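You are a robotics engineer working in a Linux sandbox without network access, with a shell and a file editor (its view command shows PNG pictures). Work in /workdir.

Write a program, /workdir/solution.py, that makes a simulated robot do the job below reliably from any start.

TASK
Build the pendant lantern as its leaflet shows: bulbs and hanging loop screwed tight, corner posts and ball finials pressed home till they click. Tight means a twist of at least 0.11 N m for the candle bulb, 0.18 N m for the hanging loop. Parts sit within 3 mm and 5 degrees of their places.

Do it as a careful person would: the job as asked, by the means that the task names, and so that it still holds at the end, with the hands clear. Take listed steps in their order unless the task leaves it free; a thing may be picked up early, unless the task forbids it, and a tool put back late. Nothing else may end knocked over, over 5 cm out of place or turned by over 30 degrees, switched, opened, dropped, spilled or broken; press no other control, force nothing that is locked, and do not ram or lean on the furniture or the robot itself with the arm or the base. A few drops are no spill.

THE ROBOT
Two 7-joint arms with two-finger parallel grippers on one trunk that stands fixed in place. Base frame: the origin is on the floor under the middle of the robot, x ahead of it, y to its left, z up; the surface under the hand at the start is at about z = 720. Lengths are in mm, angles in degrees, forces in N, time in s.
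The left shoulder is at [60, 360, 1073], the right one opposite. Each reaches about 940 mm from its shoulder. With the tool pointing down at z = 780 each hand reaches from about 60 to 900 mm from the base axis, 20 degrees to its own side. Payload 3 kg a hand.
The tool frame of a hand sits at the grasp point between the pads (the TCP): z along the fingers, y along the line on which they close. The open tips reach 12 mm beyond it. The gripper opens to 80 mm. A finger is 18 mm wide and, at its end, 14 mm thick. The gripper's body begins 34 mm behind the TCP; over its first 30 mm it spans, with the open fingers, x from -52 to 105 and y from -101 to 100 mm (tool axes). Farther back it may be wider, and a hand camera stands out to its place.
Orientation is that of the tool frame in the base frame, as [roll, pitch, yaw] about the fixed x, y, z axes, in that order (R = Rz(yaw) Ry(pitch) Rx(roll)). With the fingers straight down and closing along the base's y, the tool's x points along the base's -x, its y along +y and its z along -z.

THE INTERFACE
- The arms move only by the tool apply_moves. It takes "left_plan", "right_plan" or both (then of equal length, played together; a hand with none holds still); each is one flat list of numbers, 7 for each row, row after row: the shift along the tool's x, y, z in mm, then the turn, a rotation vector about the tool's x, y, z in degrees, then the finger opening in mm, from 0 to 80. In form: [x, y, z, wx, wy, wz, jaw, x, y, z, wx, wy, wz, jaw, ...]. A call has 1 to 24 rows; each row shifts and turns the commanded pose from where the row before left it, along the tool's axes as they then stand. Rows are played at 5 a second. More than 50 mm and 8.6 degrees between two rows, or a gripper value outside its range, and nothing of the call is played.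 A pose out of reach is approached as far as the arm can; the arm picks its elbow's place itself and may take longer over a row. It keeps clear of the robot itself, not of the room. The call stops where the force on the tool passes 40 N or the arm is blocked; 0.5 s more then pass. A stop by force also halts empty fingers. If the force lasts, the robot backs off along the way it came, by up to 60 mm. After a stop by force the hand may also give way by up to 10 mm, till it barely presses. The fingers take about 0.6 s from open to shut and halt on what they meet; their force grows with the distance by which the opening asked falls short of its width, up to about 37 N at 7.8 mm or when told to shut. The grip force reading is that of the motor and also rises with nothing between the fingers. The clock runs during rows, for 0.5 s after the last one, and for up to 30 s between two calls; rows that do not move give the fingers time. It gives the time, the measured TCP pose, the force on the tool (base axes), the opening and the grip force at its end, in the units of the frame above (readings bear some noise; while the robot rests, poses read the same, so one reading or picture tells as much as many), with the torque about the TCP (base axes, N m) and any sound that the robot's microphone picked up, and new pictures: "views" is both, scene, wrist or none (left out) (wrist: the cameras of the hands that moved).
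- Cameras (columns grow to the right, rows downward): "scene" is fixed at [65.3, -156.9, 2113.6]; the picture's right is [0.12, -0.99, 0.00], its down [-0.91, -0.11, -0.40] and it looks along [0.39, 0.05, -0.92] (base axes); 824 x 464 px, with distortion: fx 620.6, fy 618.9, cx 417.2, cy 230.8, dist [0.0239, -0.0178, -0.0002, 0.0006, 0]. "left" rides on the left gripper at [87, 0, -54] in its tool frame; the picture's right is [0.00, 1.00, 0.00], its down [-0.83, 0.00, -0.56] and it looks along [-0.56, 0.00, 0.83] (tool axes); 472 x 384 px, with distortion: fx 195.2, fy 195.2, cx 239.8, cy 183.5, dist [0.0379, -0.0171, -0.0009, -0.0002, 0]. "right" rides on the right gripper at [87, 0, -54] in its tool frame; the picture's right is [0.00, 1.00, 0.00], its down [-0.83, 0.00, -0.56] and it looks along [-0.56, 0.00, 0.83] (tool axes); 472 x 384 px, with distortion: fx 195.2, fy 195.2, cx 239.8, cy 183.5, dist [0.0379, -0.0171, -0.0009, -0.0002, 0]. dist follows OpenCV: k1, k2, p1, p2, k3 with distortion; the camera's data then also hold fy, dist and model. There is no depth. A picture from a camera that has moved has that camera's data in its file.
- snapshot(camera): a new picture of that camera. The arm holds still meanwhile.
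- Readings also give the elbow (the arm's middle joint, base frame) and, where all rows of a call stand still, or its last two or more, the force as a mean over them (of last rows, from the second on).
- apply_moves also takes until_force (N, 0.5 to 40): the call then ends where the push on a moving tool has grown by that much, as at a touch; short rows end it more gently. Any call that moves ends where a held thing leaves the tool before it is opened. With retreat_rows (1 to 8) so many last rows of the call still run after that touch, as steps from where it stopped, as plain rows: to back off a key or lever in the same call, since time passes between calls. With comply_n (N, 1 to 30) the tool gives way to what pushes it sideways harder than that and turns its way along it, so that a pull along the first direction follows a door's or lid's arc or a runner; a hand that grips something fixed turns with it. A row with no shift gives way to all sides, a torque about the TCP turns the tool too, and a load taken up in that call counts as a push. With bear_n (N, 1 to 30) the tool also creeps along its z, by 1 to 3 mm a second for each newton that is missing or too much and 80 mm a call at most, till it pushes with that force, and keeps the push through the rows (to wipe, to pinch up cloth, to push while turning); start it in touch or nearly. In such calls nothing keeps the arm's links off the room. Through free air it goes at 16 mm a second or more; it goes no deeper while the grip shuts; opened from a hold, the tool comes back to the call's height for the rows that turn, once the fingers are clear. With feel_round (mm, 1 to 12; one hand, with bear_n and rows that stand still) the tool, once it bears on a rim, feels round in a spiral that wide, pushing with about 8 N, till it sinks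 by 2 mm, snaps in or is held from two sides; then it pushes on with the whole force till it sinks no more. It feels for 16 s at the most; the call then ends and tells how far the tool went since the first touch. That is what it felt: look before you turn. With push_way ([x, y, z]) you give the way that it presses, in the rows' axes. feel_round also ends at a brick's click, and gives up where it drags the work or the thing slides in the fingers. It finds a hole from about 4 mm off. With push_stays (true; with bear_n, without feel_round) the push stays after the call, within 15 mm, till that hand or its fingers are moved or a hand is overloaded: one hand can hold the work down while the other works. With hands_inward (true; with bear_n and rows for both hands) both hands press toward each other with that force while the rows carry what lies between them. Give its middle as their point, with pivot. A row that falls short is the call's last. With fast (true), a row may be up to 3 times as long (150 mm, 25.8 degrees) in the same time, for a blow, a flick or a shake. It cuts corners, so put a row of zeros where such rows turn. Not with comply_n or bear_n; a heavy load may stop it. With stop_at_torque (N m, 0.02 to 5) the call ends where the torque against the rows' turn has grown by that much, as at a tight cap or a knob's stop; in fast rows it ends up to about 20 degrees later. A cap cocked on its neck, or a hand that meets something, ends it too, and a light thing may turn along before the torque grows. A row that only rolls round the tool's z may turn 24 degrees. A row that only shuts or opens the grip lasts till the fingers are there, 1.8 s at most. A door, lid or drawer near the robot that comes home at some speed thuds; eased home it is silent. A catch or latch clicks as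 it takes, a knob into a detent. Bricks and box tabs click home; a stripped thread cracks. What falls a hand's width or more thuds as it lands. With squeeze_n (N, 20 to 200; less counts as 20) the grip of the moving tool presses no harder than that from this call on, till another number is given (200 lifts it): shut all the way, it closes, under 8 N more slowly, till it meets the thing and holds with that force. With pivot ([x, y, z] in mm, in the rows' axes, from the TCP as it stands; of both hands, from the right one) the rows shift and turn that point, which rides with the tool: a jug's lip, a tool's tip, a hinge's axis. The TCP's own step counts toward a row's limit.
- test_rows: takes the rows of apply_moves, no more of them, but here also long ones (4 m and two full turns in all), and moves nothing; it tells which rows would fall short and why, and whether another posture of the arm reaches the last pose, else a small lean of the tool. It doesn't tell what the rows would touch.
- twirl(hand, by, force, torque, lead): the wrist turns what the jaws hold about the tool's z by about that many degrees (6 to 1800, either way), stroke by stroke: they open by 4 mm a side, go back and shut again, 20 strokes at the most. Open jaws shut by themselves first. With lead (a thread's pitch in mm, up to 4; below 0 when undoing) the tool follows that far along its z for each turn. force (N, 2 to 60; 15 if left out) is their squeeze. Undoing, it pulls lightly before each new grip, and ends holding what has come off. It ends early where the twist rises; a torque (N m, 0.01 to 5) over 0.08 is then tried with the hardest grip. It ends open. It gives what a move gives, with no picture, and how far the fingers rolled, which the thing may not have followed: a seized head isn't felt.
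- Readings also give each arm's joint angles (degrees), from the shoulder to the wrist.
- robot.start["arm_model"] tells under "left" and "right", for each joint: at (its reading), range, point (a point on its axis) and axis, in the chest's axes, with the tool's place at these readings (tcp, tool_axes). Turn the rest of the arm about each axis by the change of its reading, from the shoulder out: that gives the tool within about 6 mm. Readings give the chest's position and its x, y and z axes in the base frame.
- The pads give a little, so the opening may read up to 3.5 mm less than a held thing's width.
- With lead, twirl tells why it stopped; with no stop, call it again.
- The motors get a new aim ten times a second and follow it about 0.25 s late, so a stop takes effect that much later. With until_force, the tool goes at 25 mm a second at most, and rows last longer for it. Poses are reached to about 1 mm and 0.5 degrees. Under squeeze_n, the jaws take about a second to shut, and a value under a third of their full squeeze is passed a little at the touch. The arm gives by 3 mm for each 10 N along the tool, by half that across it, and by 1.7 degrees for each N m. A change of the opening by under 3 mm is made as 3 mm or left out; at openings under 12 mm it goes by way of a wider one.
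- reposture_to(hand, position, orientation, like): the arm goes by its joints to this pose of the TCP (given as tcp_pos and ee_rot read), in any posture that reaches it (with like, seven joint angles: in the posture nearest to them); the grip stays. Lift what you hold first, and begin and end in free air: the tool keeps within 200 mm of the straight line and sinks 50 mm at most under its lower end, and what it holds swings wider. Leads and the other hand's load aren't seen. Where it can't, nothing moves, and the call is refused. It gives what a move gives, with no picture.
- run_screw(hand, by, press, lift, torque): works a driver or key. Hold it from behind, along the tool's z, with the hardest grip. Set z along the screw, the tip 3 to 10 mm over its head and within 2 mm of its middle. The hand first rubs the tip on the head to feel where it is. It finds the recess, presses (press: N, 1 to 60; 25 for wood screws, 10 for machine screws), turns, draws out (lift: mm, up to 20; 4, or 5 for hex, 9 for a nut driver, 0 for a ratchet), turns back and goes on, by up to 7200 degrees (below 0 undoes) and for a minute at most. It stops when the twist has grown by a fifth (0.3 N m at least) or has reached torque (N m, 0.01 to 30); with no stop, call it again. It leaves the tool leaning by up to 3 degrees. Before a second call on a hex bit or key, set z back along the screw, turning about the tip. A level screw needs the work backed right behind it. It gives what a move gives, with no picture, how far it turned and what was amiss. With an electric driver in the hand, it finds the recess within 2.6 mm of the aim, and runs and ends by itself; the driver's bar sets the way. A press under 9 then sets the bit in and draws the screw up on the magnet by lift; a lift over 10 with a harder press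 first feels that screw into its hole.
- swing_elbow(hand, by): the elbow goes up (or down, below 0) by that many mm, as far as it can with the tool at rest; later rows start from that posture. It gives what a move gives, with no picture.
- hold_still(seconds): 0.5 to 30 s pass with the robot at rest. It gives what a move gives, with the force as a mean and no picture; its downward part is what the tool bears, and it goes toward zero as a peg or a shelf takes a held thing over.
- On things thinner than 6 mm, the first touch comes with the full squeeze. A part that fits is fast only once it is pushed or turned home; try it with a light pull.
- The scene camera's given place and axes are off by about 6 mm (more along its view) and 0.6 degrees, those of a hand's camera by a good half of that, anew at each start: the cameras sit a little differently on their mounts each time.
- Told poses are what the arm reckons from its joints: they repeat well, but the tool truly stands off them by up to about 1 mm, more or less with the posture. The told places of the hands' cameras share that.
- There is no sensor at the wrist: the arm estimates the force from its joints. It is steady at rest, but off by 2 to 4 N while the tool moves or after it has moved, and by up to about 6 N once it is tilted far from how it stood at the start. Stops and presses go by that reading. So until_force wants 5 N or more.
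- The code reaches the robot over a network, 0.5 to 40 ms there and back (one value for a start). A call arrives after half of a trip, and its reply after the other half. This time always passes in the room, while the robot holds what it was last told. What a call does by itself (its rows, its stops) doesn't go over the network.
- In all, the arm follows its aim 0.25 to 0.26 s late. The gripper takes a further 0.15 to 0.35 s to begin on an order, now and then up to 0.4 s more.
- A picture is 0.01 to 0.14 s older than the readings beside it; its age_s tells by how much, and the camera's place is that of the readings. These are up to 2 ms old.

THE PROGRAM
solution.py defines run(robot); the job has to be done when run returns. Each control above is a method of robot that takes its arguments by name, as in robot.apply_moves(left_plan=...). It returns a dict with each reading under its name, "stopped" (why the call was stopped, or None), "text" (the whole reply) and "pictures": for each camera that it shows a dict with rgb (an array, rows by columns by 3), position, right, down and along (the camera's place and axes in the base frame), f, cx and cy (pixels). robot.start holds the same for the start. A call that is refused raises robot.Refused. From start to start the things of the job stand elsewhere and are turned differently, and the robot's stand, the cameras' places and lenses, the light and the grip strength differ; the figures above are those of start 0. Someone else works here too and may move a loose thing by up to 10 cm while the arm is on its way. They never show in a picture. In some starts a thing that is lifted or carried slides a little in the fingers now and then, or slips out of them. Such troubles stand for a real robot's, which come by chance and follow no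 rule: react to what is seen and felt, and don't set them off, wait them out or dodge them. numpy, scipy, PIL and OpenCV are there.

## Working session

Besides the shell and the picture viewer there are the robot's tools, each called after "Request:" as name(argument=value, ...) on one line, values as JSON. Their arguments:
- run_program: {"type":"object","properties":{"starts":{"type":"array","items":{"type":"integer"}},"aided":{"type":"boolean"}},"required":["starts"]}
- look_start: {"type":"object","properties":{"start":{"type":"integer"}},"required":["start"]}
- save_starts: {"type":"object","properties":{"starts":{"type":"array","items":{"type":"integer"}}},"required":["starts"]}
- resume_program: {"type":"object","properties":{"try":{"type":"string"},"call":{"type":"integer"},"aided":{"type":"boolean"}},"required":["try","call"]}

Start 0 reads:
time: 0.0
left_tcp_pos: [623.3, 141.4, 1010.5]
left_ee_rot: [180.0, 0.0, 180.0]
left_force: [0.0, 0.0, 0.0]
left_wrist_torque: [0.0, 0.0, 0.0]
left_grip_width: 80.0
left_finger_force: 0.0
left_joint angles: [16.3, 13.0, 5.2, 110.8, -1.4, 56.2, 22.2]
left_elbow: [203.1, 310.1, 1361.9]
right_tcp_pos: [525.9, -300.8, 1078.9]
right_ee_rot: [180.0, 0.0, 180.0]
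right_force: [0.0, 0.0, 0.0]
right_wrist_torque: [0.0, 0.0, 0.0]
right_grip_width: 80.0
right_finger_force: 0.0
right_joint angles: [3.0, -13.7, 4.0, 132.6, 1.1, 61.1, 6.4]
right_elbow: [65.1, -353.9, 1399.1]
chest position: [0.1, -0.0, 1073.0]
chest axes: [[1.0, 0.0, 0.0], [0.0, 1.0, 0.0], [0.0, 0.0, 1.0]]
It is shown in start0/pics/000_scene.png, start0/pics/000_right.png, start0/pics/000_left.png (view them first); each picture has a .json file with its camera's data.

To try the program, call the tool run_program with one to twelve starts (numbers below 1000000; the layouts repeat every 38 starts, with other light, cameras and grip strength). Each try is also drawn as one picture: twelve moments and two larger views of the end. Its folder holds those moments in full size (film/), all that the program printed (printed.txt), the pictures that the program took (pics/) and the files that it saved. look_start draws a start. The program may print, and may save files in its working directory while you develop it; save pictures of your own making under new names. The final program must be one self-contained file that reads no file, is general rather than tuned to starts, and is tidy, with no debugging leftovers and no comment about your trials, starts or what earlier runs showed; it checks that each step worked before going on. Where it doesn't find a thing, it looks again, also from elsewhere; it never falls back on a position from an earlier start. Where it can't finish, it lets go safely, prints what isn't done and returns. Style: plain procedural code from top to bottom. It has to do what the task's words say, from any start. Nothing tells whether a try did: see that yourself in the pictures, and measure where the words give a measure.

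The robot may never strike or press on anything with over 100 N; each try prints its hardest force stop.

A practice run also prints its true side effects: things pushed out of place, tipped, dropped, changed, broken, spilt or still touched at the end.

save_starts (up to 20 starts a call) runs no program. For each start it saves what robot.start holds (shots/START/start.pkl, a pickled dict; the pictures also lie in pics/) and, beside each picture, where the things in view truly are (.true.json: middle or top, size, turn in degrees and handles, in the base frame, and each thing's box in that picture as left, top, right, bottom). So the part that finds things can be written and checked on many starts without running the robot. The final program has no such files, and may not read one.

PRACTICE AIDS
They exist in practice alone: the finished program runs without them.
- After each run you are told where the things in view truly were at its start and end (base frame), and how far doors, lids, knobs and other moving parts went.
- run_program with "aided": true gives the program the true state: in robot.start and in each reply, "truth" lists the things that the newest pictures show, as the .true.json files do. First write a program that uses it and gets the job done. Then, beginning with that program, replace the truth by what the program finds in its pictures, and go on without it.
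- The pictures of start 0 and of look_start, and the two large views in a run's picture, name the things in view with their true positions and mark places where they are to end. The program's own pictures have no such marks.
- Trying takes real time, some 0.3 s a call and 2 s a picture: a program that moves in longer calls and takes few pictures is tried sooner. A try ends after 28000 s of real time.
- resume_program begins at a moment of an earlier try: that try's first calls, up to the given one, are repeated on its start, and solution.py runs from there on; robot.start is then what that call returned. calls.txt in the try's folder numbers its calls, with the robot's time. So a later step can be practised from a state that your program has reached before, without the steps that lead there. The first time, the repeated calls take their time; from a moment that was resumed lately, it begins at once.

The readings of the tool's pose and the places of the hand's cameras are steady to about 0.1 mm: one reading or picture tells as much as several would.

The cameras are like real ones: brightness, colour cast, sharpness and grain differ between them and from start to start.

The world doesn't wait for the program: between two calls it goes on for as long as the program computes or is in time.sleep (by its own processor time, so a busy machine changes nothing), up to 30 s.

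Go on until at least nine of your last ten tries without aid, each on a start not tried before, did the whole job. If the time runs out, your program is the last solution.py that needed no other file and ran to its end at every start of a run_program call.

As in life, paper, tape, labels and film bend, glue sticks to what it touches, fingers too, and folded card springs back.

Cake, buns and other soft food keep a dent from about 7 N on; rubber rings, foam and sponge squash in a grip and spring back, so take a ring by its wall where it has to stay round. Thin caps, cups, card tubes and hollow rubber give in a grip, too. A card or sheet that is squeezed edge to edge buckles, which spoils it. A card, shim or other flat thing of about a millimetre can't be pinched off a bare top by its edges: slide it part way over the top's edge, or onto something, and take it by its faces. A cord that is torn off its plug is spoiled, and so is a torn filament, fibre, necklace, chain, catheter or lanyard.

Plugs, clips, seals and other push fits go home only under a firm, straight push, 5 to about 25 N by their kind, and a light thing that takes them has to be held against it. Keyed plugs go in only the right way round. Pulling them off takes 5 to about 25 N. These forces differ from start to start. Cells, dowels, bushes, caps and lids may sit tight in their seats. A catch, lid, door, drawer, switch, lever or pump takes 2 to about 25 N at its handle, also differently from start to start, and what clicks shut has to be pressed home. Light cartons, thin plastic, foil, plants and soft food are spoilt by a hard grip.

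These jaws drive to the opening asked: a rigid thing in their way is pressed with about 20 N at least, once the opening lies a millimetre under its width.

```bash
cd /workdir; ls -laR . | head -50; nproc; free -g; python3 -c "import cv2, scipy, numpy; print(cv2.__version__, scipy.__version__, numpy.__version__)"; cat start0/pics/*.json
```

```text
.:
total 16
drwxr-xr-x  4 agent agent 4096 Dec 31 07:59 .
drwxr-xr-x 22 root  root  4096 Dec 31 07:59 ..
drwxr-xr-x  2 agent agent 4096 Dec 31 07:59 pics
drwxr-xr-x  3 agent agent 4096 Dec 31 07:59 start0

./pics:
total 8
drwxr-xr-x 2 agent agent 4096 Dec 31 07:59 .
drwxr-xr-x 4 agent agent 4096 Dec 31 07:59 ..

./start0:
total 12
drwxr-xr-x 3 agent agent 4096 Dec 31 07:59 .
drwxr-xr-x 4 agent agent 4096 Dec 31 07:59 ..
drwxr-xr-x 2 agent agent 4096 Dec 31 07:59 pics

./start0/pics:
total 1080
drwxr-xr-x 2 agent agent   4096 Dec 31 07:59 .
drwxr-xr-x 3 agent agent   4096 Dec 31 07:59 ..
-rw-r--r-- 1 agent agent    271 Jan  1  1970 000_left.json
-rw-r--r-- 1 agent agent 247640 Jan  1  1970 000_left.png
-rw-r--r-- 1 agent agent    275 Jan  1  1970 000_right.json
-rw-r--r-- 1 agent agent 301672 Jan  1  1970 000_right.png
-rw-r--r-- 1 agent agent    275 Jan  1  1970 000_scene.json
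-rw-r--r-- 1 agent agent 529875 Jan  1  1970 000_scene.png
2
               total        used        free      shared  buff/cache   available
Mem:               3           0           3           0           0           3
Swap:              0           0           0
4.12.0 1.16.1 2.3.5
{"position": [536.7, 141.2, 1064.8], "right": [-0.0007, 1.0, -0.0], "down": [0.8274, 0.0006, 0.5616], "along": [0.5616, 0.0004, -0.8274], "f": 195.2, "cx": 239.8, "cy": 183.5, "fy": 195.2, "dist": [0.0379, -0.0171, -0.0009, -0.0002, 0], "model": "radial", "age_s": 0.096}{"position": [440.0, -300.9, 1134.1], "right": [-0.0002, 1.0, 0.0004], "down": [0.8273, -0.0001, 0.5618], "along": [0.5618, 0.0005, -0.8273], "f": 195.2, "cx": 239.8, "cy": 183.5, "fy": 195.2, "dist": [0.0379, -0.0171, -0.0009, -0.0002, 0], "model": "radial", "age_s": 0.129}{"position": [65.3, -156.9, 2113.6], "right": [0.1204, -0.9927, 0.0], "down": [-0.9109, -0.1105, -0.3976], "along": [0.3947, 0.0479, -0.9176], "f": 620.6, "cx": 417.2, "cy": 230.8, "fy": 618.9, "dist": [0.0239, -0.0178, -0.0002, 0.0006, 0], "model": "radial", "age_s": 0.114}
```

View /workdir/start0/pics/000_scene.png

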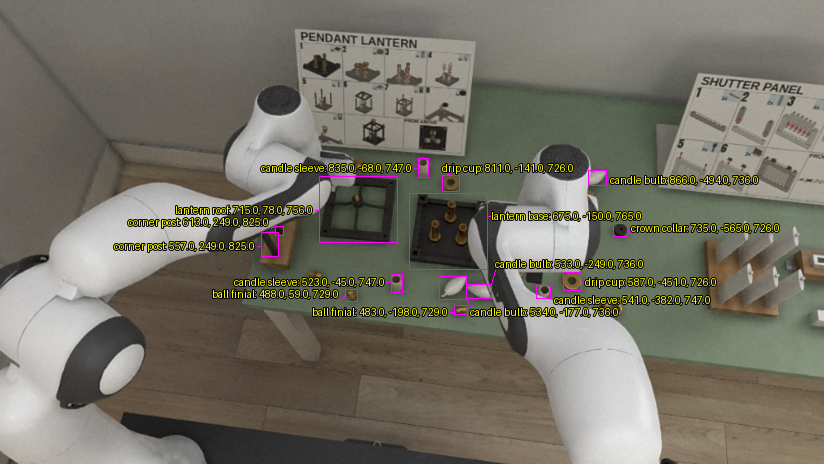

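View /workdir/start0/pics/000_right.png

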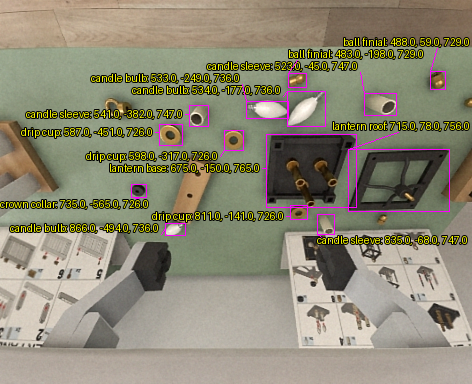

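View /workdir/start0/pics/000_left.png

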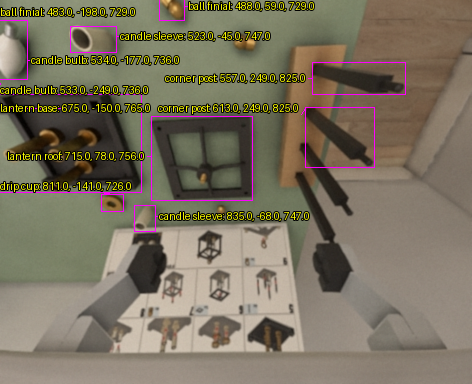

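Request:
save_starts(starts=[0,1,2,3,4,5,6,7,8,9,10,11,12,13,14,15,16,17,18,19])

```text
shots/0: start.pkl, pics/000_scene.true.json, pics/000_right.true.json, pics/000_left.true.json
shots/1: start.pkl, pics/000_scene.true.json, pics/000_right.true.json, pics/000_left.true.json
shots/2: start.pkl, pics/000_scene.true.json, pics/000_right.true.json, pics/000_left.true.json
shots/3: start.pkl, pics/000_scene.true.json, pics/000_right.true.json, pics/000_left.true.json
shots/4: start.pkl, pics/000_scene.true.json, pics/000_right.true.json, pics/000_left.true.json
shots/5: start.pkl, pics/000_scene.true.json, pics/000_right.true.json, pics/000_left.true.json
shots/6: start.pkl, pics/000_scene.true.json, pics/000_right.true.json, pics/000_left.true.json
shots/7: start.pkl, pics/000_scene.true.json, pics/000_right.true.json, pics/000_left.true.json
shots/8: start.pkl, pics/000_scene.true.json, pics/000_right.true.json, pics/000_left.true.json
shots/9: start.pkl, pics/000_scene.true.json, pics/000_right.true.json, pics/000_left.true.json
shots/10: start.pkl, pics/000_scene.true.json, pics/000_right.true.json, pics/000_left.true.json
shots/11: start.pkl, pics/000_scene.true.json, pics/000_right.true.json, pics/000_left.true.json
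shots/12: start.pkl, pics/000_scene.true.json, pics/000_right.true.json, pics/000_left.true.json
shots/13: start.pkl, pics/000_scene.true.json, pics/000_right.true.json, pics/000_left.true.json
shots/14: start.pkl, pics/000_scene.true.json, pics/000_right.true.json, pics/000_left.true.json
shots/15: start.pkl, pics/000_scene.true.json, pics/000_right.true.json, pics/000_left.true.json
shots/16: start.pkl, pics/000_scene.true.json, pics/000_right.true.json, pics/000_left.true.json
shots/17: start.pkl, pics/000_scene.true.json, pics/000_right.true.json, pics/000_left.true.json
shots/18: start.pkl, pics/000_scene.true.json, pics/000_right.true.json, pics/000_left.true.json
shots/19: start.pkl, pics/000_scene.true.json, pics/000_right.true.json, pics/000_left.true.json
```

```bash
cd /workdir; ls shots/0 shots/0/pics; cat shots/0/pics/*scene.true.json
```

```text
shots/0:
pics
start.pkl

shots/0/pics:
000_left.json
000_left.png
000_left.true.json
000_right.json
000_right.png
000_right.true.json
000_scene.json
000_scene.png
000_scene.true.json
{"time_s": 0.0, "things": [{"name": "lantern base", "centre": [675.0, -150.0, 765.0], "size": [170.0, 170.0, 90.0], "yaw": -90.0, "tilt": 0, "foot_top_z": [720.0, 810.0], "box": [409, 193, 487, 269]}, {"name": "drip cup", "centre": [587.0, -451.0, 726.0], "size": [40.0, 40.0, 12.0], "yaw": 118.0, "tilt": 0, "foot_top_z": [720.0, 732.0], "box": [563, 272, 581, 290]}, {"name": "candle sleeve", "centre": [541.0, -382.0, 747.0], "size": [24.0, 24.0, 55.0], "yaw": 169.0, "tilt": 0, "foot_top_z": [720.0, 775.0], "box": [536, 285, 550, 298]}, {"name": "drip cup", "centre": [598.0, -317.0, 726.0], "size": [40.0, 40.0, 12.0], "yaw": 25.0, "tilt": 0, "foot_top_z": [720.0, 732.0]}, {"name": "candle sleeve", "centre": [523.0, -45.0, 747.0], "size":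 [24.0, 24.0, 55.0], "yaw": 87.0, "tilt": 0, "foot_top_z": [720.0, 775.0], "box": [391, 274, 402, 292]}, {"name": "drip cup", "centre": [811.0, -141.0, 726.0], "size": [40.0, 40.0, 12.0], "yaw": 100.0, "tilt": 0, "foot_top_z": [720.0, 732.0], "box": [442, 175, 459, 191]}, {"name": "candle sleeve", "centre": [835.0, -68.0, 747.0], "size": [24.0, 24.0, 55.0], "yaw": -158.0, "tilt": 0, "foot_top_z": [720.0, 775.0], "box": [418, 158, 428, 177]}, {"name": "lantern roof", "centre": [715.0, 78.0, 756.0], "size": [170.0, 170.0, 72.0], "yaw": -88.0, "tilt": 0, "foot_top_z": [720.0, 792.0], "box": [319, 176, 397, 242]}, {"name": "crown collar", "centre": [735.0, -565.0, 726.0], "size": [31.0, 31.0, 12.0], "yaw": -89.0, "tilt": 0, "foot_top_z": [720.0, 732.0], "box": [613, 223, 627, 236]}, {"name": "candle bulb", "centre": [866.0, -494.0, 736.0], "size": [32.0, 32.0, 85.0], "yaw": -126.0, "tilt": 97, "foot_top_z": [710.0, 761.0], "box": [588, 170, 606, 185]}, {"name": "candle bulb", "centre": [534.0, -177.0, 736.0], "size": [32.0, 32.0, 85.0], "yaw": -114.0, "tilt": 97, "foot_top_z": [710.0, 761.0], "box": [439, 276, 466, 299]}, {"name": "candle bulb", "centre": [533.0, -249.0, 736.0], "size": [32.0, 32.0, 85.0], "yaw": 7.0, "tilt": 97, "foot_top_z": [710.0, 761.0], "box": [466, 284, 491, 298]}, {"name": "corner post", "centre": [557.0, 249.0, 825.0], "size": [12.0, 12.0, 195.0], "yaw": -89.0, "tilt": 0, "foot_top_z": [728.0, 923.0], "box": [261, 232, 278, 256]}, {"name": "ball finial", "centre": [483.0, -198.0, 729.0], "size": [18.0, 18.0, 28.0], "yaw": -151.0, "tilt": 86, "foot_top_z": [716.0, 742.0], "box": [454, 305, 467, 314]}, {"name": "corner post", "centre": [613.0, 249.0, 825.0], "size": [12.0, 12.0, 195.0], "yaw": -89.0, "tilt": 0, "foot_top_z": [728.0, 923.0], "box": [275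, 226, 283, 235]}, {"name": "ball finial", "centre": [488.0, 59.0, 729.0], "size": [18.0, 18.0, 28.0], "yaw": 142.0, "tilt": 88, "foot_top_z": [718.0, 740.0], "box": [345, 289, 357, 301]}]}
```

```bash
cd /workdir; cat > show.py <<'E'
import json,sys,pickle,glob
for s in sys.argv[1:]:
    d={}
    for f in glob.glob(f'shots/{s}/pics/*.true.json'):
        j=json.load(open(f))
        for t in j['things']:
            d[(t['name'],tuple(t['centre']))]=t
    st=pickle.load(open(f'shots/{s}/start.pkl','rb'))
    print('==',s,st['left_tcp_pos'],st['right_tcp_pos'],st['chest position'])
    for k in sorted(d):
        t=d[k]; print('  ',{a:b for a,b in t.items() if a!='box'})
E
python3 show.py 0 1 2 3 | sed "s/'//g"; python3 -c "
import pickle
s=pickle.load(open('shots/0/start.pkl','rb'))
for k,v in s.items():
    if k!='pictures': print(k,v)
print({k:(v if k!='rgb' else v.shape) for k,v in s['pictures']['left'].items()})
"
```

```text
== 0 [623.3, 141.4, 1010.5] [525.9, -300.8, 1078.9] [0.1, -0.0, 1073.0]
   {name: ball finial, centre: [483.0, -198.0, 729.0], size: [18.0, 18.0, 28.0], yaw: -151.0, tilt: 86, foot_top_z: [716.0, 742.0]}
   {name: ball finial, centre: [488.0, 59.0, 729.0], size: [18.0, 18.0, 28.0], yaw: 142.0, tilt: 88, foot_top_z: [718.0, 740.0]}
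   {name: candle bulb, centre: [533.0, -249.0, 736.0], size: [32.0, 32.0, 85.0], yaw: 7.0, tilt: 97, foot_top_z: [710.0, 761.0]}
   {name: candle bulb, centre: [534.0, -177.0, 736.0], size: [32.0, 32.0, 85.0], yaw: -114.0, tilt: 97, foot_top_z: [710.0, 761.0]}
   {name: candle bulb, centre: [866.0, -494.0, 736.0], size: [32.0, 32.0, 85.0], yaw: -126.0, tilt: 97, foot_top_z: [710.0, 761.0]}
   {name: candle sleeve, centre: [523.0, -45.0, 747.0], size: [24.0, 24.0, 55.0], yaw: 87.0, tilt: 0, foot_top_z: [720.0, 775.0]}
   {name: candle sleeve, centre: [541.0, -382.0, 747.0], size: [24.0, 24.0, 55.0], yaw: 169.0, tilt: 0, foot_top_z: [720.0, 775.0]}
   {name: candle sleeve, centre: [835.0, -68.0, 747.0], size: [24.0, 24.0, 55.0], yaw: -158.0, tilt: 0, foot_top_z: [720.0, 775.0]}
   {name: corner post, centre: [557.0, 249.0, 825.0], size: [12.0, 12.0, 195.0], yaw: -89.0, tilt: 0, foot_top_z: [728.0, 923.0]}
   {name: corner post, centre: [613.0, 249.0, 825.0], size: [12.0, 12.0, 195.0], yaw: -89.0, tilt: 0, foot_top_z: [728.0, 923.0]}
   {name: crown collar, centre: [735.0, -565.0, 726.0], size: [31.0, 31.0, 12.0], yaw: -89.0, tilt: 0, foot_top_z: [720.0, 732.0]}
   {name: drip cup, centre: [587.0, -451.0, 726.0], size: [40.0, 40.0, 12.0], yaw: 118.0, tilt: 0, foot_top_z: [720.0, 732.0]}
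   {name: drip cup, centre: [598.0, -317.0, 726.0], size: [40.0, 40.0, 12.0], yaw: 25.0, tilt: 0, foot_top_z: [720.0, 732.0]}
   {name: drip cup, centre: [811.0, -141.0, 726.0], size: [40.0, 40.0, 12.0], yaw: 100.0, tilt: 0, foot_top_z: [720.0, 732.0]}
   {name: lantern base, centre: [675.0, -150.0, 765.0], size: [170.0, 170.0, 90.0], yaw: -90.0, tilt: 0, foot_top_z: [720.0, 810.0]}
   {name: lantern roof, centre: [715.0, 78.0, 756.0], size: [170.0, 170.0, 72.0], yaw: -88.0, tilt: 0, foot_top_z: [720.0, 792.0]}
== 1 [550.6, 276.3, 1013.8] [646.5, -259.4, 1070.2] [0.0, 0.1, 1073.1]
   {name: ball finial, centre: [391.0, 349.0, 729.0], size: [18.0, 18.0, 28.0], yaw: 129.0, tilt: 88, foot_top_z: [718.0, 740.0]}
   {name: ball finial, centre: [744.0, 157.0, 729.0], size: [18.0, 18.0, 28.0], yaw: 39.0, tilt: 86, foot_top_z: [716.0, 742.0]}
   {name: candle bulb, centre: [356.0, -175.0, 736.0], size: [32.0, 32.0, 85.0], yaw: 43.0, tilt: 97, foot_top_z: [710.0, 761.0]}
   {name: candle bulb, centre: [464.0, -180.0, 736.0], size: [32.0, 32.0, 85.0], yaw: -173.0, tilt: 97, foot_top_z: [710.0, 761.0]}
   {name: candle bulb, centre: [612.0, -181.0, 736.0], size: [32.0, 32.0, 85.0], yaw: -24.0, tilt: 97, foot_top_z: [710.0, 761.0]}
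   {name: candle sleeve, centre: [502.0, -329.0, 747.0], size: [24.0, 24.0, 55.0], yaw: -170.0, tilt: 0, foot_top_z: [720.0, 775.0]}
   {name: candle sleeve, centre: [573.0, -369.0, 747.0], size: [24.0, 24.0, 55.0], yaw: -112.0, tilt: 0, foot_top_z: [720.0, 775.0]}
   {name: candle sleeve, centre: [659.0, 109.0, 747.0], size: [24.0, 24.0, 55.0], yaw: -110.0, tilt: 0, foot_top_z: [720.0, 775.0]}
   {name: corner post, centre: [490.0, 433.0, 825.0], size: [12.0, 12.0, 195.0], yaw: -90.0, tilt: 0, foot_top_z: [728.0, 923.0]}
   {name: corner post, centre: [546.0, 433.0, 825.0], size: [12.0, 12.0, 195.0], yaw: -90.0, tilt: 0, foot_top_z: [728.0, 923.0]}
   {name: crown collar, centre: [400.0, -286.0, 726.0], size: [31.0, 31.0, 12.0], yaw: 159.0, tilt: 0, foot_top_z: [720.0, 732.0]}
   {name: drip cup, centre: [384.0, -115.0, 726.0], size: [40.0, 40.0, 12.0], yaw: 62.0, tilt: 0, foot_top_z: [720.0, 732.0]}
   {name: drip cup, centre: [413.0, 184.0, 726.0], size: [40.0, 40.0, 12.0], yaw: -148.0, tilt: 0, foot_top_z: [720.0, 732.0]}
   {name: drip cup, centre: [451.0, 110.0, 726.0], size: [40.0, 40.0, 12.0], yaw: -149.0, tilt: 0, foot_top_z: [720.0, 732.0]}
   {name: lantern base, centre: [607.0, -17.0, 765.0], size: [170.0, 170.0, 90.0], yaw: 178.0, tilt: 0, foot_top_z: [720.0, 810.0]}
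   {name: lantern roof, centre: [582.0, 261.0, 756.0], size: [170.0, 170.0, 72.0], yaw: -98.0, tilt: 0, foot_top_z: [720.0, 792.0]}
== 2 [524.8, 292.7, 995.5] [589.7, -294.1, 1032.7] [-0.0, 0.4, 1072.9]
   {name: ball finial, centre: [374.0, 217.0, 729.0], size: [18.0, 18.0, 28.0], yaw: 80.0, tilt: 88, foot_top_z: [718.0, 740.0]}
   {name: ball finial, centre: [540.0, 349.0, 729.0], size: [18.0, 18.0, 28.0], yaw: -177.0, tilt: 88, foot_top_z: [718.0, 740.0]}
   {name: candle bulb, centre: [476.0, -215.0, 736.0], size: [32.0, 32.0, 85.0], yaw: -71.0, tilt: 97, foot_top_z: [710.0, 761.0]}
   {name: candle bulb, centre: [548.0, -167.0, 736.0], size: [32.0, 32.0, 85.0], yaw: -140.0, tilt: 97, foot_top_z: [710.0, 761.0]}
   {name: candle bulb, centre: [632.0, -178.0, 736.0], size: [32.0, 32.0, 85.0], yaw: -44.0, tilt: 97, foot_top_z: [710.0, 761.0]}
   {name: candle sleeve, centre: [262.0, -114.0, 747.0], size: [24.0, 24.0, 55.0], yaw: -155.0, tilt: 0, foot_top_z: [720.0, 775.0]}
   {name: candle sleeve, centre: [357.0, -133.0, 747.0], size: [24.0, 24.0, 55.0], yaw: 67.0, tilt: 0, foot_top_z: [720.0, 775.0]}
   {name: candle sleeve, centre: [512.0, -266.0, 747.0], size: [24.0, 24.0, 55.0], yaw: -155.0, tilt: 0, foot_top_z: [720.0, 775.0]}
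   {name: corner post, centre: [321.0, 313.0, 825.0], size: [12.0, 12.0, 195.0], yaw: -89.0, tilt: 0, foot_top_z: [728.0, 923.0]}
   {name: corner post, centre: [377.0, 313.0, 825.0], size: [12.0, 12.0, 195.0], yaw: -89.0, tilt: 0, foot_top_z: [728.0, 923.0]}
   {name: crown collar, centre: [343.0, -72.0, 726.0], size: [31.0, 31.0, 12.0], yaw: -47.0, tilt: 0, foot_top_z: [720.0, 732.0]}
   {name: drip cup, centre: [364.0, -245.0, 726.0], size: [40.0, 40.0, 12.0], yaw: -16.0, tilt: 0, foot_top_z: [720.0, 732.0]}
   {name: drip cup, centre: [480.0, -463.0, 726.0], size: [40.0, 40.0, 12.0], yaw: 91.0, tilt: 0, foot_top_z: [720.0, 732.0]}
   {name: drip cup, centre: [693.0, -169.0, 726.0], size: [40.0, 40.0, 12.0], yaw: -59.0, tilt: 0, foot_top_z: [720.0, 732.0]}
   {name: lantern base, centre: [547.0, -34.0, 765.0], size: [170.0, 170.0, 90.0], yaw: 0.0, tilt: 0, foot_top_z: [720.0, 810.0]}
   {name: lantern roof, centre: [516.0, 170.0, 756.0], size: [170.0, 170.0, 72.0], yaw: -89.0, tilt: 0, foot_top_z: [720.0, 792.0]}
== 3 [486.3, 211.6, 1016.5] [584.2, -201.1, 1037.7] [0.1, 0.0, 1073.3]
   {name: ball finial, centre: [555.0, -117.0, 729.0], size: [18.0, 18.0, 28.0], yaw: -62.0, tilt: 86, foot_top_z: [716.0, 742.0]}
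   {name: ball finial, centre: [570.0, 135.0, 729.0], size: [18.0, 18.0, 28.0], yaw: 141.0, tilt: 88, foot_top_z: [718.0, 740.0]}
   {name: candle bulb, centre: [544.0, -263.0, 736.0], size: [32.0, 32.0, 85.0], yaw: 151.0, tilt: 97, foot_top_z: [710.0, 761.0]}
   {name: candle bulb, centre: [689.0, -433.0, 736.0], size: [32.0, 32.0, 85.0], yaw: 78.0, tilt: 97, foot_top_z: [710.0, 761.0]}
   {name: candle bulb, centre: [901.0, -283.0, 736.0], size: [32.0, 32.0, 85.0], yaw: -84.0, tilt: 97, foot_top_z: [710.0, 761.0]}
   {name: candle sleeve, centre: [546.0, 35.0, 747.0], size: [24.0, 24.0, 55.0], yaw: 62.0, tilt: 0, foot_top_z: [720.0, 775.0]}
   {name: candle sleeve, centre: [553.0, -353.0, 747.0], size: [24.0, 24.0, 55.0], yaw: 7.0, tilt: 0, foot_top_z: [720.0, 775.0]}
   {name: candle sleeve, centre: [824.0, -146.0, 747.0], size: [24.0, 24.0, 55.0], yaw: 77.0, tilt: 0, foot_top_z: [720.0, 775.0]}
   {name: corner post, centre: [586.0, 324.0, 825.0], size: [12.0, 12.0, 195.0], yaw: -95.0, tilt: 0, foot_top_z: [728.0, 923.0]}
   {name: corner post, centre: [642.0, 319.0, 825.0], size: [12.0, 12.0, 195.0], yaw: -95.0, tilt: 0, foot_top_z: [728.0, 923.0]}
   {name: crown collar, centre: [619.0, -298.0, 726.0], size: [31.0, 31.0, 12.0], yaw: 50.0, tilt: 0, foot_top_z: [720.0, 732.0]}
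   {name: drip cup, centre: [575.0, -164.0, 726.0], size: [40.0, 40.0, 12.0], yaw: -176.0, tilt: 0, foot_top_z: [720.0, 732.0]}
   {name: drip cup, centre: [667.0, -227.0, 726.0], size: [40.0, 40.0, 12.0], yaw: 23.0, tilt: 0, foot_top_z: [720.0, 732.0]}
   {name: drip cup, centre: [832.0, 28.0, 726.0], size: [40.0, 40.0, 12.0], yaw: -72.0, tilt: 0, foot_top_z: [720.0, 732.0]}
   {name: lantern base, centre: [701.0, -58.0, 765.0], size: [170.0, 170.0, 90.0], yaw: 89.0, tilt: 0, foot_top_z: [720.0, 810.0]}
   {name: lantern roof, centre: [779.0, 173.0, 756.0], size: [170.0, 170.0, 72.0], yaw: -90.0, tilt: 0, foot_top_z: [720.0, 792.0]}
stopped None
text time: 0.0
left_tcp_pos: [623.3, 141.4, 1010.5]
left_ee_rot: [180.0, 0.0, 180.0]
left_force: [0.0, 0.0, 0.0]
left_wrist_torque: [0.0, 0.0, 0.0]
left_grip_width: 80.0
left_finger_force: 0.0
left_joint angles: [16.3, 13.0, 5.2, 110.8, -1.4, 56.2, 22.2]
left_elbow: [203.1, 310.1, 1361.9]
right_tcp_pos: [525.9, -300.8, 1078.9]
right_ee_rot: [180.0, 0.0, 180.0]
right_force: [0.0, 0.0, 0.0]
right_wrist_torque: [0.0, 0.0, 0.0]
right_grip_width: 80.0
right_finger_force: 0.0
right_joint angles: [3.0, -13.7, 4.0, 132.6, 1.1, 61.1, 6.4]
right_elbow: [65.1, -353.9, 1399.1]
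chest position: [0.1, -0.0, 1073.0]
chest axes: [[1.0, 0.0, 0.0], [0.0, 1.0, 0.0], [0.0, 0.0, 1.0]]
time 0.0
left_tcp_pos [623.3, 141.4, 1010.5]
left_ee_rot [180.0, 0.0, 180.0]
left_force [0.0, 0.0, 0.0]
left_wrist_torque [0.0, 0.0, 0.0]
left_grip_width 80.0
left_finger_force 0.0
left_joint angles [16.3, 13.0, 5.2, 110.8, -1.4, 56.2, 22.2]
left_elbow [203.1, 310.1, 1361.9]
right_tcp_pos [525.9, -300.8, 1078.9]
right_ee_rot [180.0, 0.0, 180.0]
right_force [0.0, 0.0, 0.0]
right_wrist_torque [0.0, 0.0, 0.0]
right_grip_width 80.0
right_finger_force 0.0
right_joint angles [3.0, -13.7, 4.0, 132.6, 1.1, 61.1, 6.4]
right_elbow [65.1, -353.9, 1399.1]
chest position [0.1, -0.0, 1073.0]
chest axes [[1.0, 0.0, 0.0], [0.0, 1.0, 0.0], [0.0, 0.0, 1.0]]
arm_model {'left': {'at': [16.31, 12.99, 5.18, 110.84, -1.4, 56.24, 22.16], 'range': [[-164.0, 164.0], [-99.0, 99.0], [-164.0, 164.0], [6.0, 174.0], [-164.0, 164.0], [-33.0, 179.0], [-209.0, 119.0]], 'point': [[60.0, 360.0, 0.0], [60.0, 360.0, 0.0], [128.2, 340.1, 307.9], [202.9, 310.4, 289.4], [541.9, 174.8, 144.5], [541.9, 174.8, 144.5], [623.4, 141.6, 37.5]], 'axis': [[0.0, 0.0, -1.0], [0.2808, 0.9598, 0.0], [-0.2158, 0.0631, -0.9744], [0.364, 0.9312, -0.0203], [-0.77, 0.3131, 0.5559], [0.3767, 0.9263, 0.0], [0.0001, 0.0, 1.0]], 'slides': [False, False, False, False, False, False, False], 'tcp': [623.3, 141.6, -62.5], 'tool_axes': [[-1.0, -0.0005, 0.0001], [-0.0005, 1.0, 0.0], [-0.0001, 0.0, -1.0]]}, 'right': {'at': [3.0, -13.69, 4.02, 132.59, 1.1, 61.06, 6.39], 'range': [[-164.0, 164.0], [-99.0, 99.0], [-164.0, 164.0], [6.0, 174.0], [-164.0, 164.0], [-33.0, 179.0], [-209.0, 119.0]], 'point': [[60.0, -360.0, 0.0], [60.0, -360.0, 0.0], [-14.7, -363.9, 307.0], [64.9, -354.0, 326.5], [438.4, -310.6, 212.9], [438.4, -310.6, 212.9], [525.8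, -300.8, 105.9]], 'axis': [[0.0, 0.0, 1.0], [-0.0523, 0.9986, 0.0], [-0.2363, -0.0124, 0.9716], [-0.1202, 0.9926, -0.0166], [0.8698, 0.0972, -0.4838], [-0.111, 0.9938, 0.0002], [0.0002, 0.0003, -1.0]], 'slides': [False, False, False, False, False, False, False], 'tcp': [525.9, -300.8, 5.9], 'tool_axes': [[-1.0, 0.0004, -0.0002], [0.0004, 1.0, 0.0003], [0.0002, 0.0003, -1.0]]}}
{'position': array([ 536.7,  141.2, 1064.8]), 'right': array([-7.e-04,  1.e+00, -0.e+00]), 'down': array([8.274e-01, 6.000e-04, 5.616e-01]), 'along': array([ 5.616e-01,  4.000e-04, -8.274e-01]), 'f': 195.2, 'cx': 239.8, 'cy': 183.5, 'fy': 195.2, 'dist': array([ 0.0379, -0.0171, -0.0009, -0.0002,  0.    ]), 'model': 'radial', 'age_s': 0.096, 'rgb': (384, 472, 3)}
```

```bash
cd /workdir; mkdir -p v; python3 -c "
import cv2,numpy as np
for g in range(2):
  ims=[cv2.imread(f'shots/{s}/pics/000_scene.png')[:400] for s in range(g*10,g*10+10)]
  cv2.imwrite(f'v/m{g}.png',np.vstack([np.hstack(ims[i:i+2]) for i in range(0,10,2)]))
"
```

```text
(no output)
```

View /workdir/v/m0.png

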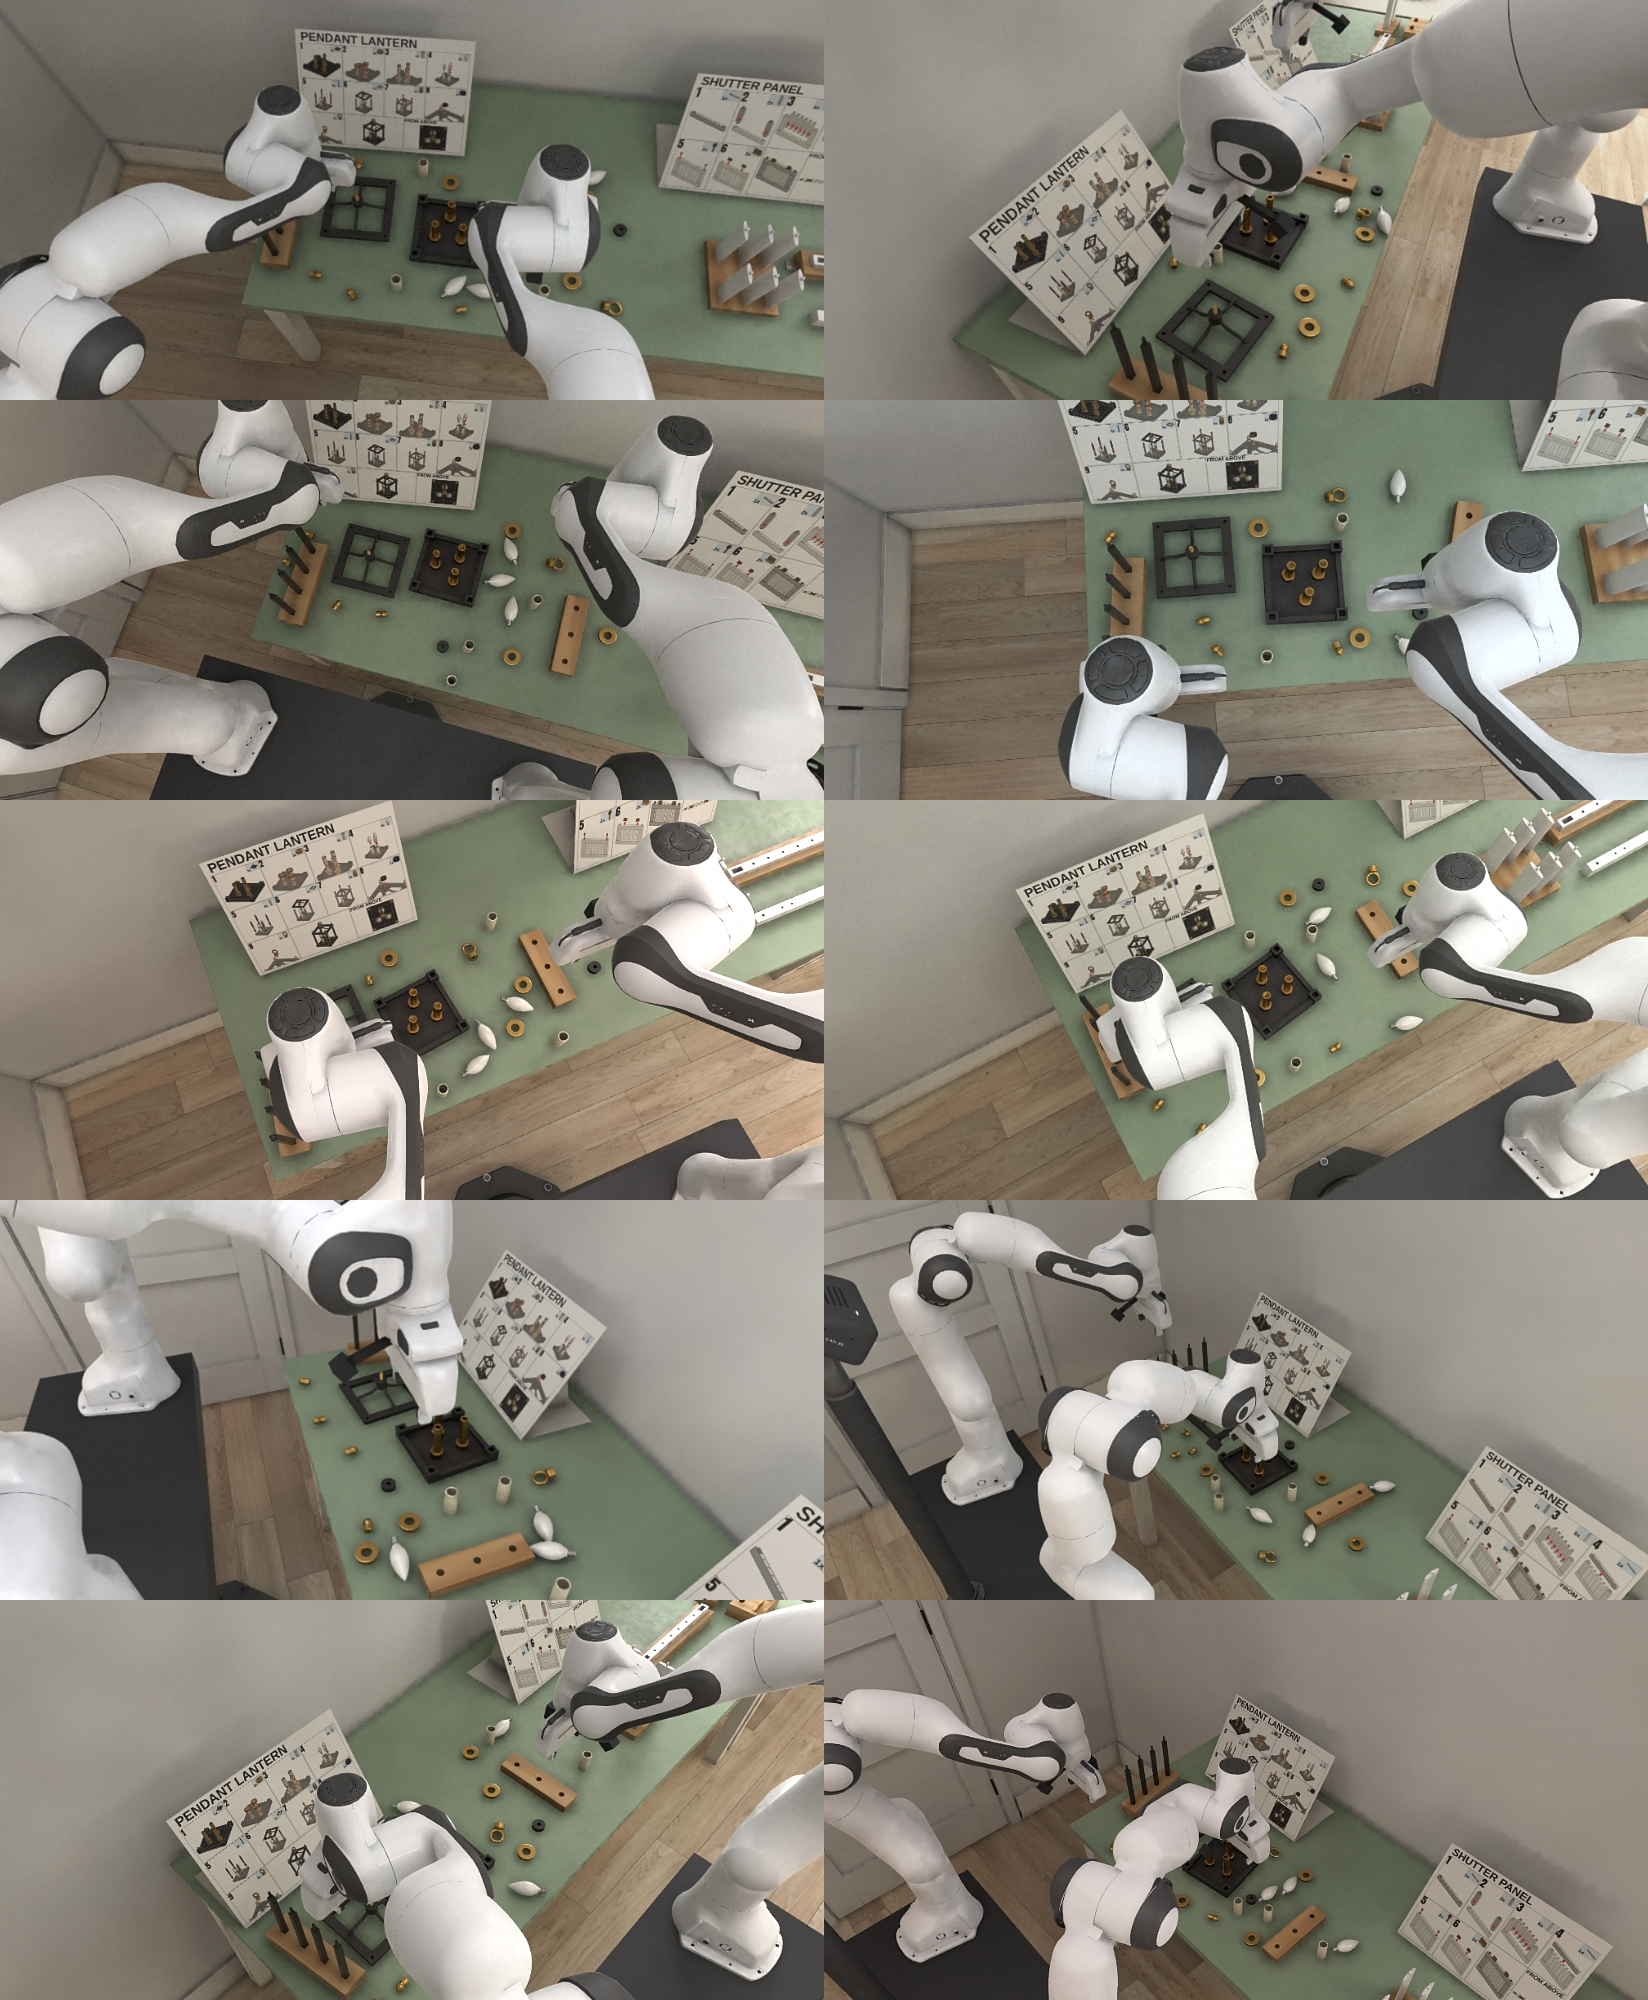

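```bash
cd /workdir; cat > solution.py <<'E'
import numpy as np, json, pickle
from scipy.spatial.transform import Rotation as Rot
def pose(r,h): return np.array(r[h+'_tcp_pos'],float), Rot.from_euler('xyz',r[h+'_ee_rot'],degrees=True).as_matrix()
def down(yaw=0,pitch=0):
    return Rot.from_euler('z',yaw,degrees=True).as_matrix()@Rot.from_euler('y',pitch,degrees=True).as_matrix()@np.diag([-1.,1,-1])
S={}
def go(robot,h,p,R,jaw=80,views=None):
    p0,R0=pose(S['r'],h)
    w=Rot.from_matrix(R0.T@R).as_rotvec(degrees=True)
    n=int(max(1,np.ceil(np.linalg.norm(p-p0)/45),np.ceil(np.linalg.norm(w)/8)))
    rows=[];Rc=R0
    for i in range(n):
        rows.append(list(Rc.T@(np.array(p)-p0)/n)+list(w/n)+[jaw]);Rc=Rc@Rot.from_rotvec(w/n,degrees=True).as_matrix()
    for i in range(0,n,24):
        S['r']=robot.apply_moves(**{h+'_plan':[float(x) for r in rows[i:i+24] for x in r]})
    print(h,p,S['r'][h+'_tcp_pos'],S['r'][h+'_ee_rot'],S['r'][h+'_joint angles'],S['r']['stopped'],S['r']['time'])
def run(robot):
    S['r']=robot.start
    print(json.dumps(robot.start['truth']))
    go(robot,'left',np.array([500,400,1100.]),down())
    print(S['r']['text'])
    print(S['r'].keys())
    for p,R in [([760,40,1050],down(0,-20)),([850,110,1000],down(0,-20)),([850,-50,1000],down(0,-20)),([830,110,930],down(0,-20)),([830,-50,930],down(0,-20)),([860,110,860],down(0,-10)),([860,-50,860],down(0,-10)),
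        ([720,-150,870],down()),([740,78,850],down()),([560,-210,800],down()),([520,-540,800],down()),([600,-420,800],down()),([750,-565,790],down()),([750,-400,820],down())]:
        go(robot,'right',np.array(p,float),R)
        r=robot.snapshot(camera='right')
        print(r.keys(), r['text'][:300])
    go(robot,'right',np.array([400,-600,1100.]),down())
    r=robot.snapshot(camera='scene')
    print(json.dumps(r['truth']))
E
```

```text
(no output)
```

Request:
run_program(starts=[0], aided=true)

```text
start 0: the program ran to its end; ended at 32 s after 31 calls; force stops 0; side effects: none; picture: runs/002_start0/film.png
truly, at the start (base frame, mm): lantern base middle [675.0, -150.0, 765.0], turned -90.0 degrees; drip cup middle [587.0, -451.0, 726.0], turned 118.0 degrees; candle sleeve middle [541.0, -382.0, 747.0], turned 169.0 degrees; drip cup middle [598.0, -317.0, 726.0], turned 25.0 degrees; candle sleeve middle [523.0, -45.0, 747.0], turned 87.0 degrees; drip cup middle [811.0, -141.0, 726.0], turned 100.0 degrees; candle sleeve middle [835.0, -68.0, 747.0], turned -158.0 degrees; lantern roof middle [715.0, 78.0, 756.0], turned -88.0 degrees; crown collar middle [735.0, -565.0, 726.0], turned -89.0 degrees; candle bulb middle [866.0, -494.0, 736.0], turned -126.0 degrees; candle bulb middle [534.0, -177.0, 736.0], turned -114.0 degrees; candle bulb middle [533.0, -249.0, 736.0], turned 7.0 degrees; corner post middle [557.0, 249.0, 825.0], turned -89.0 degrees; ball finial middle [483.0, -198.0, 729.0], turned -151.0 degrees; corner post middle [613.0, 249.0, 825.0], turned -89.0 degrees; ball finial middle [488.0, 59.0, 729.0], turned 142.0 degrees
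truly, at the end (base frame, mm): lantern base middle [675.0, -150.0, 765.0], turned -90.0 degrees; drip cup middle [587.0, -451.0, 726.0], turned 118.0 degrees; candle sleeve middle [541.0, -382.0, 747.0], turned 169.0 degrees; drip cup middle [598.0, -317.0, 726.0], turned 25.0 degrees; candle sleeve middle [523.0, -45.0, 747.0], turned 87.0 degrees; drip cup middle [811.0, -141.0, 726.0], turned 100.0 degrees; candle sleeve middle [835.0, -68.0, 747.0], turned -158.0 degrees; lantern roof middle [715.0, 78.0, 756.0], turned -88.0 degrees; crown collar middle [735.0, -565.0, 726.0], turned -89.0 degrees; candle bulb middle [866.0, -494.0, 736.0], turned -126.0 degrees; candle bulb middle [534.0, -177.0, 736.0], turned -114.0 degrees; candle bulb middle [533.0, -249.0, 736.0], turned 7.0 degrees; corner post middle [557.0, 249.0, 825.0], turned -89.0 degrees; ball finial middle [483.0, -198.0, 729.0], turned -151.0 degrees; corner post middle [613.0, 249.0, 825.0], turned -89.0 degrees; ball finial middle [488.0, 59.0, 729.0], turned 142.0 degrees
 47.1, 54.5, -28.7] None 29.1
dict_keys(['stopped', 'text', 'taken', 'truth', 'pictures']) taken
right [ 400. -600. 1100.] [400.3, -597.4, 1100.5] [179.9, 0.3, 179.9] [92.9, 36.2, -134.9, 138.3, 26.6, 70.9, -57.2] None 31.9
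[{"name": "lantern base", "centre": [675.0, -150.0, 765.0], "size": [170.0, 170.0, 90.0], "yaw": -90.0, "tilt": 0, "foot_top_z": [720.0, 810.0]}, {"name": "drip cup", "centre": [587.0, -451.0, 726.0], "size": [40.0, 40.0, 12.0], "yaw": 118.0, "tilt": 0, "foot_top_z": [720.0, 732.0]}, {"name": "candle sleeve", "centre": [541.0, -382.0, 747.0], "size": [24.0, 24.0, 55.0], "yaw": 169.0, "tilt": 0, "foot_top_z": [720.0, 775.0]}, {"name": "drip cup", "centre": [598.0, -317.0, 726.0], "size": [40.0, 40.0, 12.0], "yaw": 25.0, "tilt": 0, "foot_top_z": [720.0, 732.0]}, {"name": "candle sleeve", "centre": [523.0, -45.0, 747.0], "size": [24.0, 24.0, 55.0], "yaw": 87.0, "tilt": 0, "foot_top_z": [720.0, 775.0]}, {"name": "drip cup", "centre": [811.0, -141.0, 726.0], "size": [40.0, 40.0, 12.0], "yaw": 100.0, "tilt": 0, "foot_top_z": [720.0, 732.0]}, {"name": "candle sleeve", "centre": [835.0, -68.0, 747.0], "size": [24.0, 24.0, 55.0], "yaw": -158.0, "tilt": 0, "foot_top_z": [720.0, 775.0]}, {"name": "lantern roof", "centre": [715.0, 78.0, 756.0], "size": [170.0, 170.0, 72.0], "yaw": -88.0, "tilt": 0, "foot_top_z": [720.0, 792.0]}, {"name": "crown collar", "centre": [735.0, -565.0, 726.0], "size": [31.0, 31.0, 12.0], "yaw": -89.0, "tilt": 0, "foot_top_z": [720.0, 732.0]}, {"name": "candle bulb", "centre": [866.0, -494.0, 736.0], "size": [32.0, 32.0, 85.0], "yaw": -126.0, "tilt": 97, "foot_top_z": [710.0, 761.0]}, {"name": "candle bulb", "centre": [534.0, -177.0, 736.0], "size": [32.0, 32.0, 85.0], "yaw": -114.0, "tilt": 97, "foot_top_z": [710.0, 761.0]}, {"name": "candle bulb", "centre": [533.0, -249.0, 736.0], "size": [32.0, 32.0, 85.0], "yaw": 7.0, "tilt": 97, "foot_top_z": [710.0, 761.0]}, {"name": "corner post", "centre": [557.0, 249.0, 825.0], "size": [12.0, 12.0, 195.0], "yaw": -89.0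, "tilt": 0, "foot_top_z": [728.0, 923.0]}, {"name": "ball finial", "centre": [483.0, -198.0, 729.0], "size": [18.0, 18.0, 28.0], "yaw": -151.0, "tilt": 86, "foot_top_z": [716.0, 742.0]}, {"name": "corner post", "centre": [613.0, 249.0, 825.0], "size": [12.0, 12.0, 195.0], "yaw": -89.0, "tilt": 0, "foot_top_z": [728.0, 923.0]}, {"name": "ball finial", "centre": [488.0, 59.0, 729.0], "size": [18.0, 18.0, 28.0], "yaw": 142.0, "tilt": 88, "foot_top_z": [718.0, 740.0]}]
```

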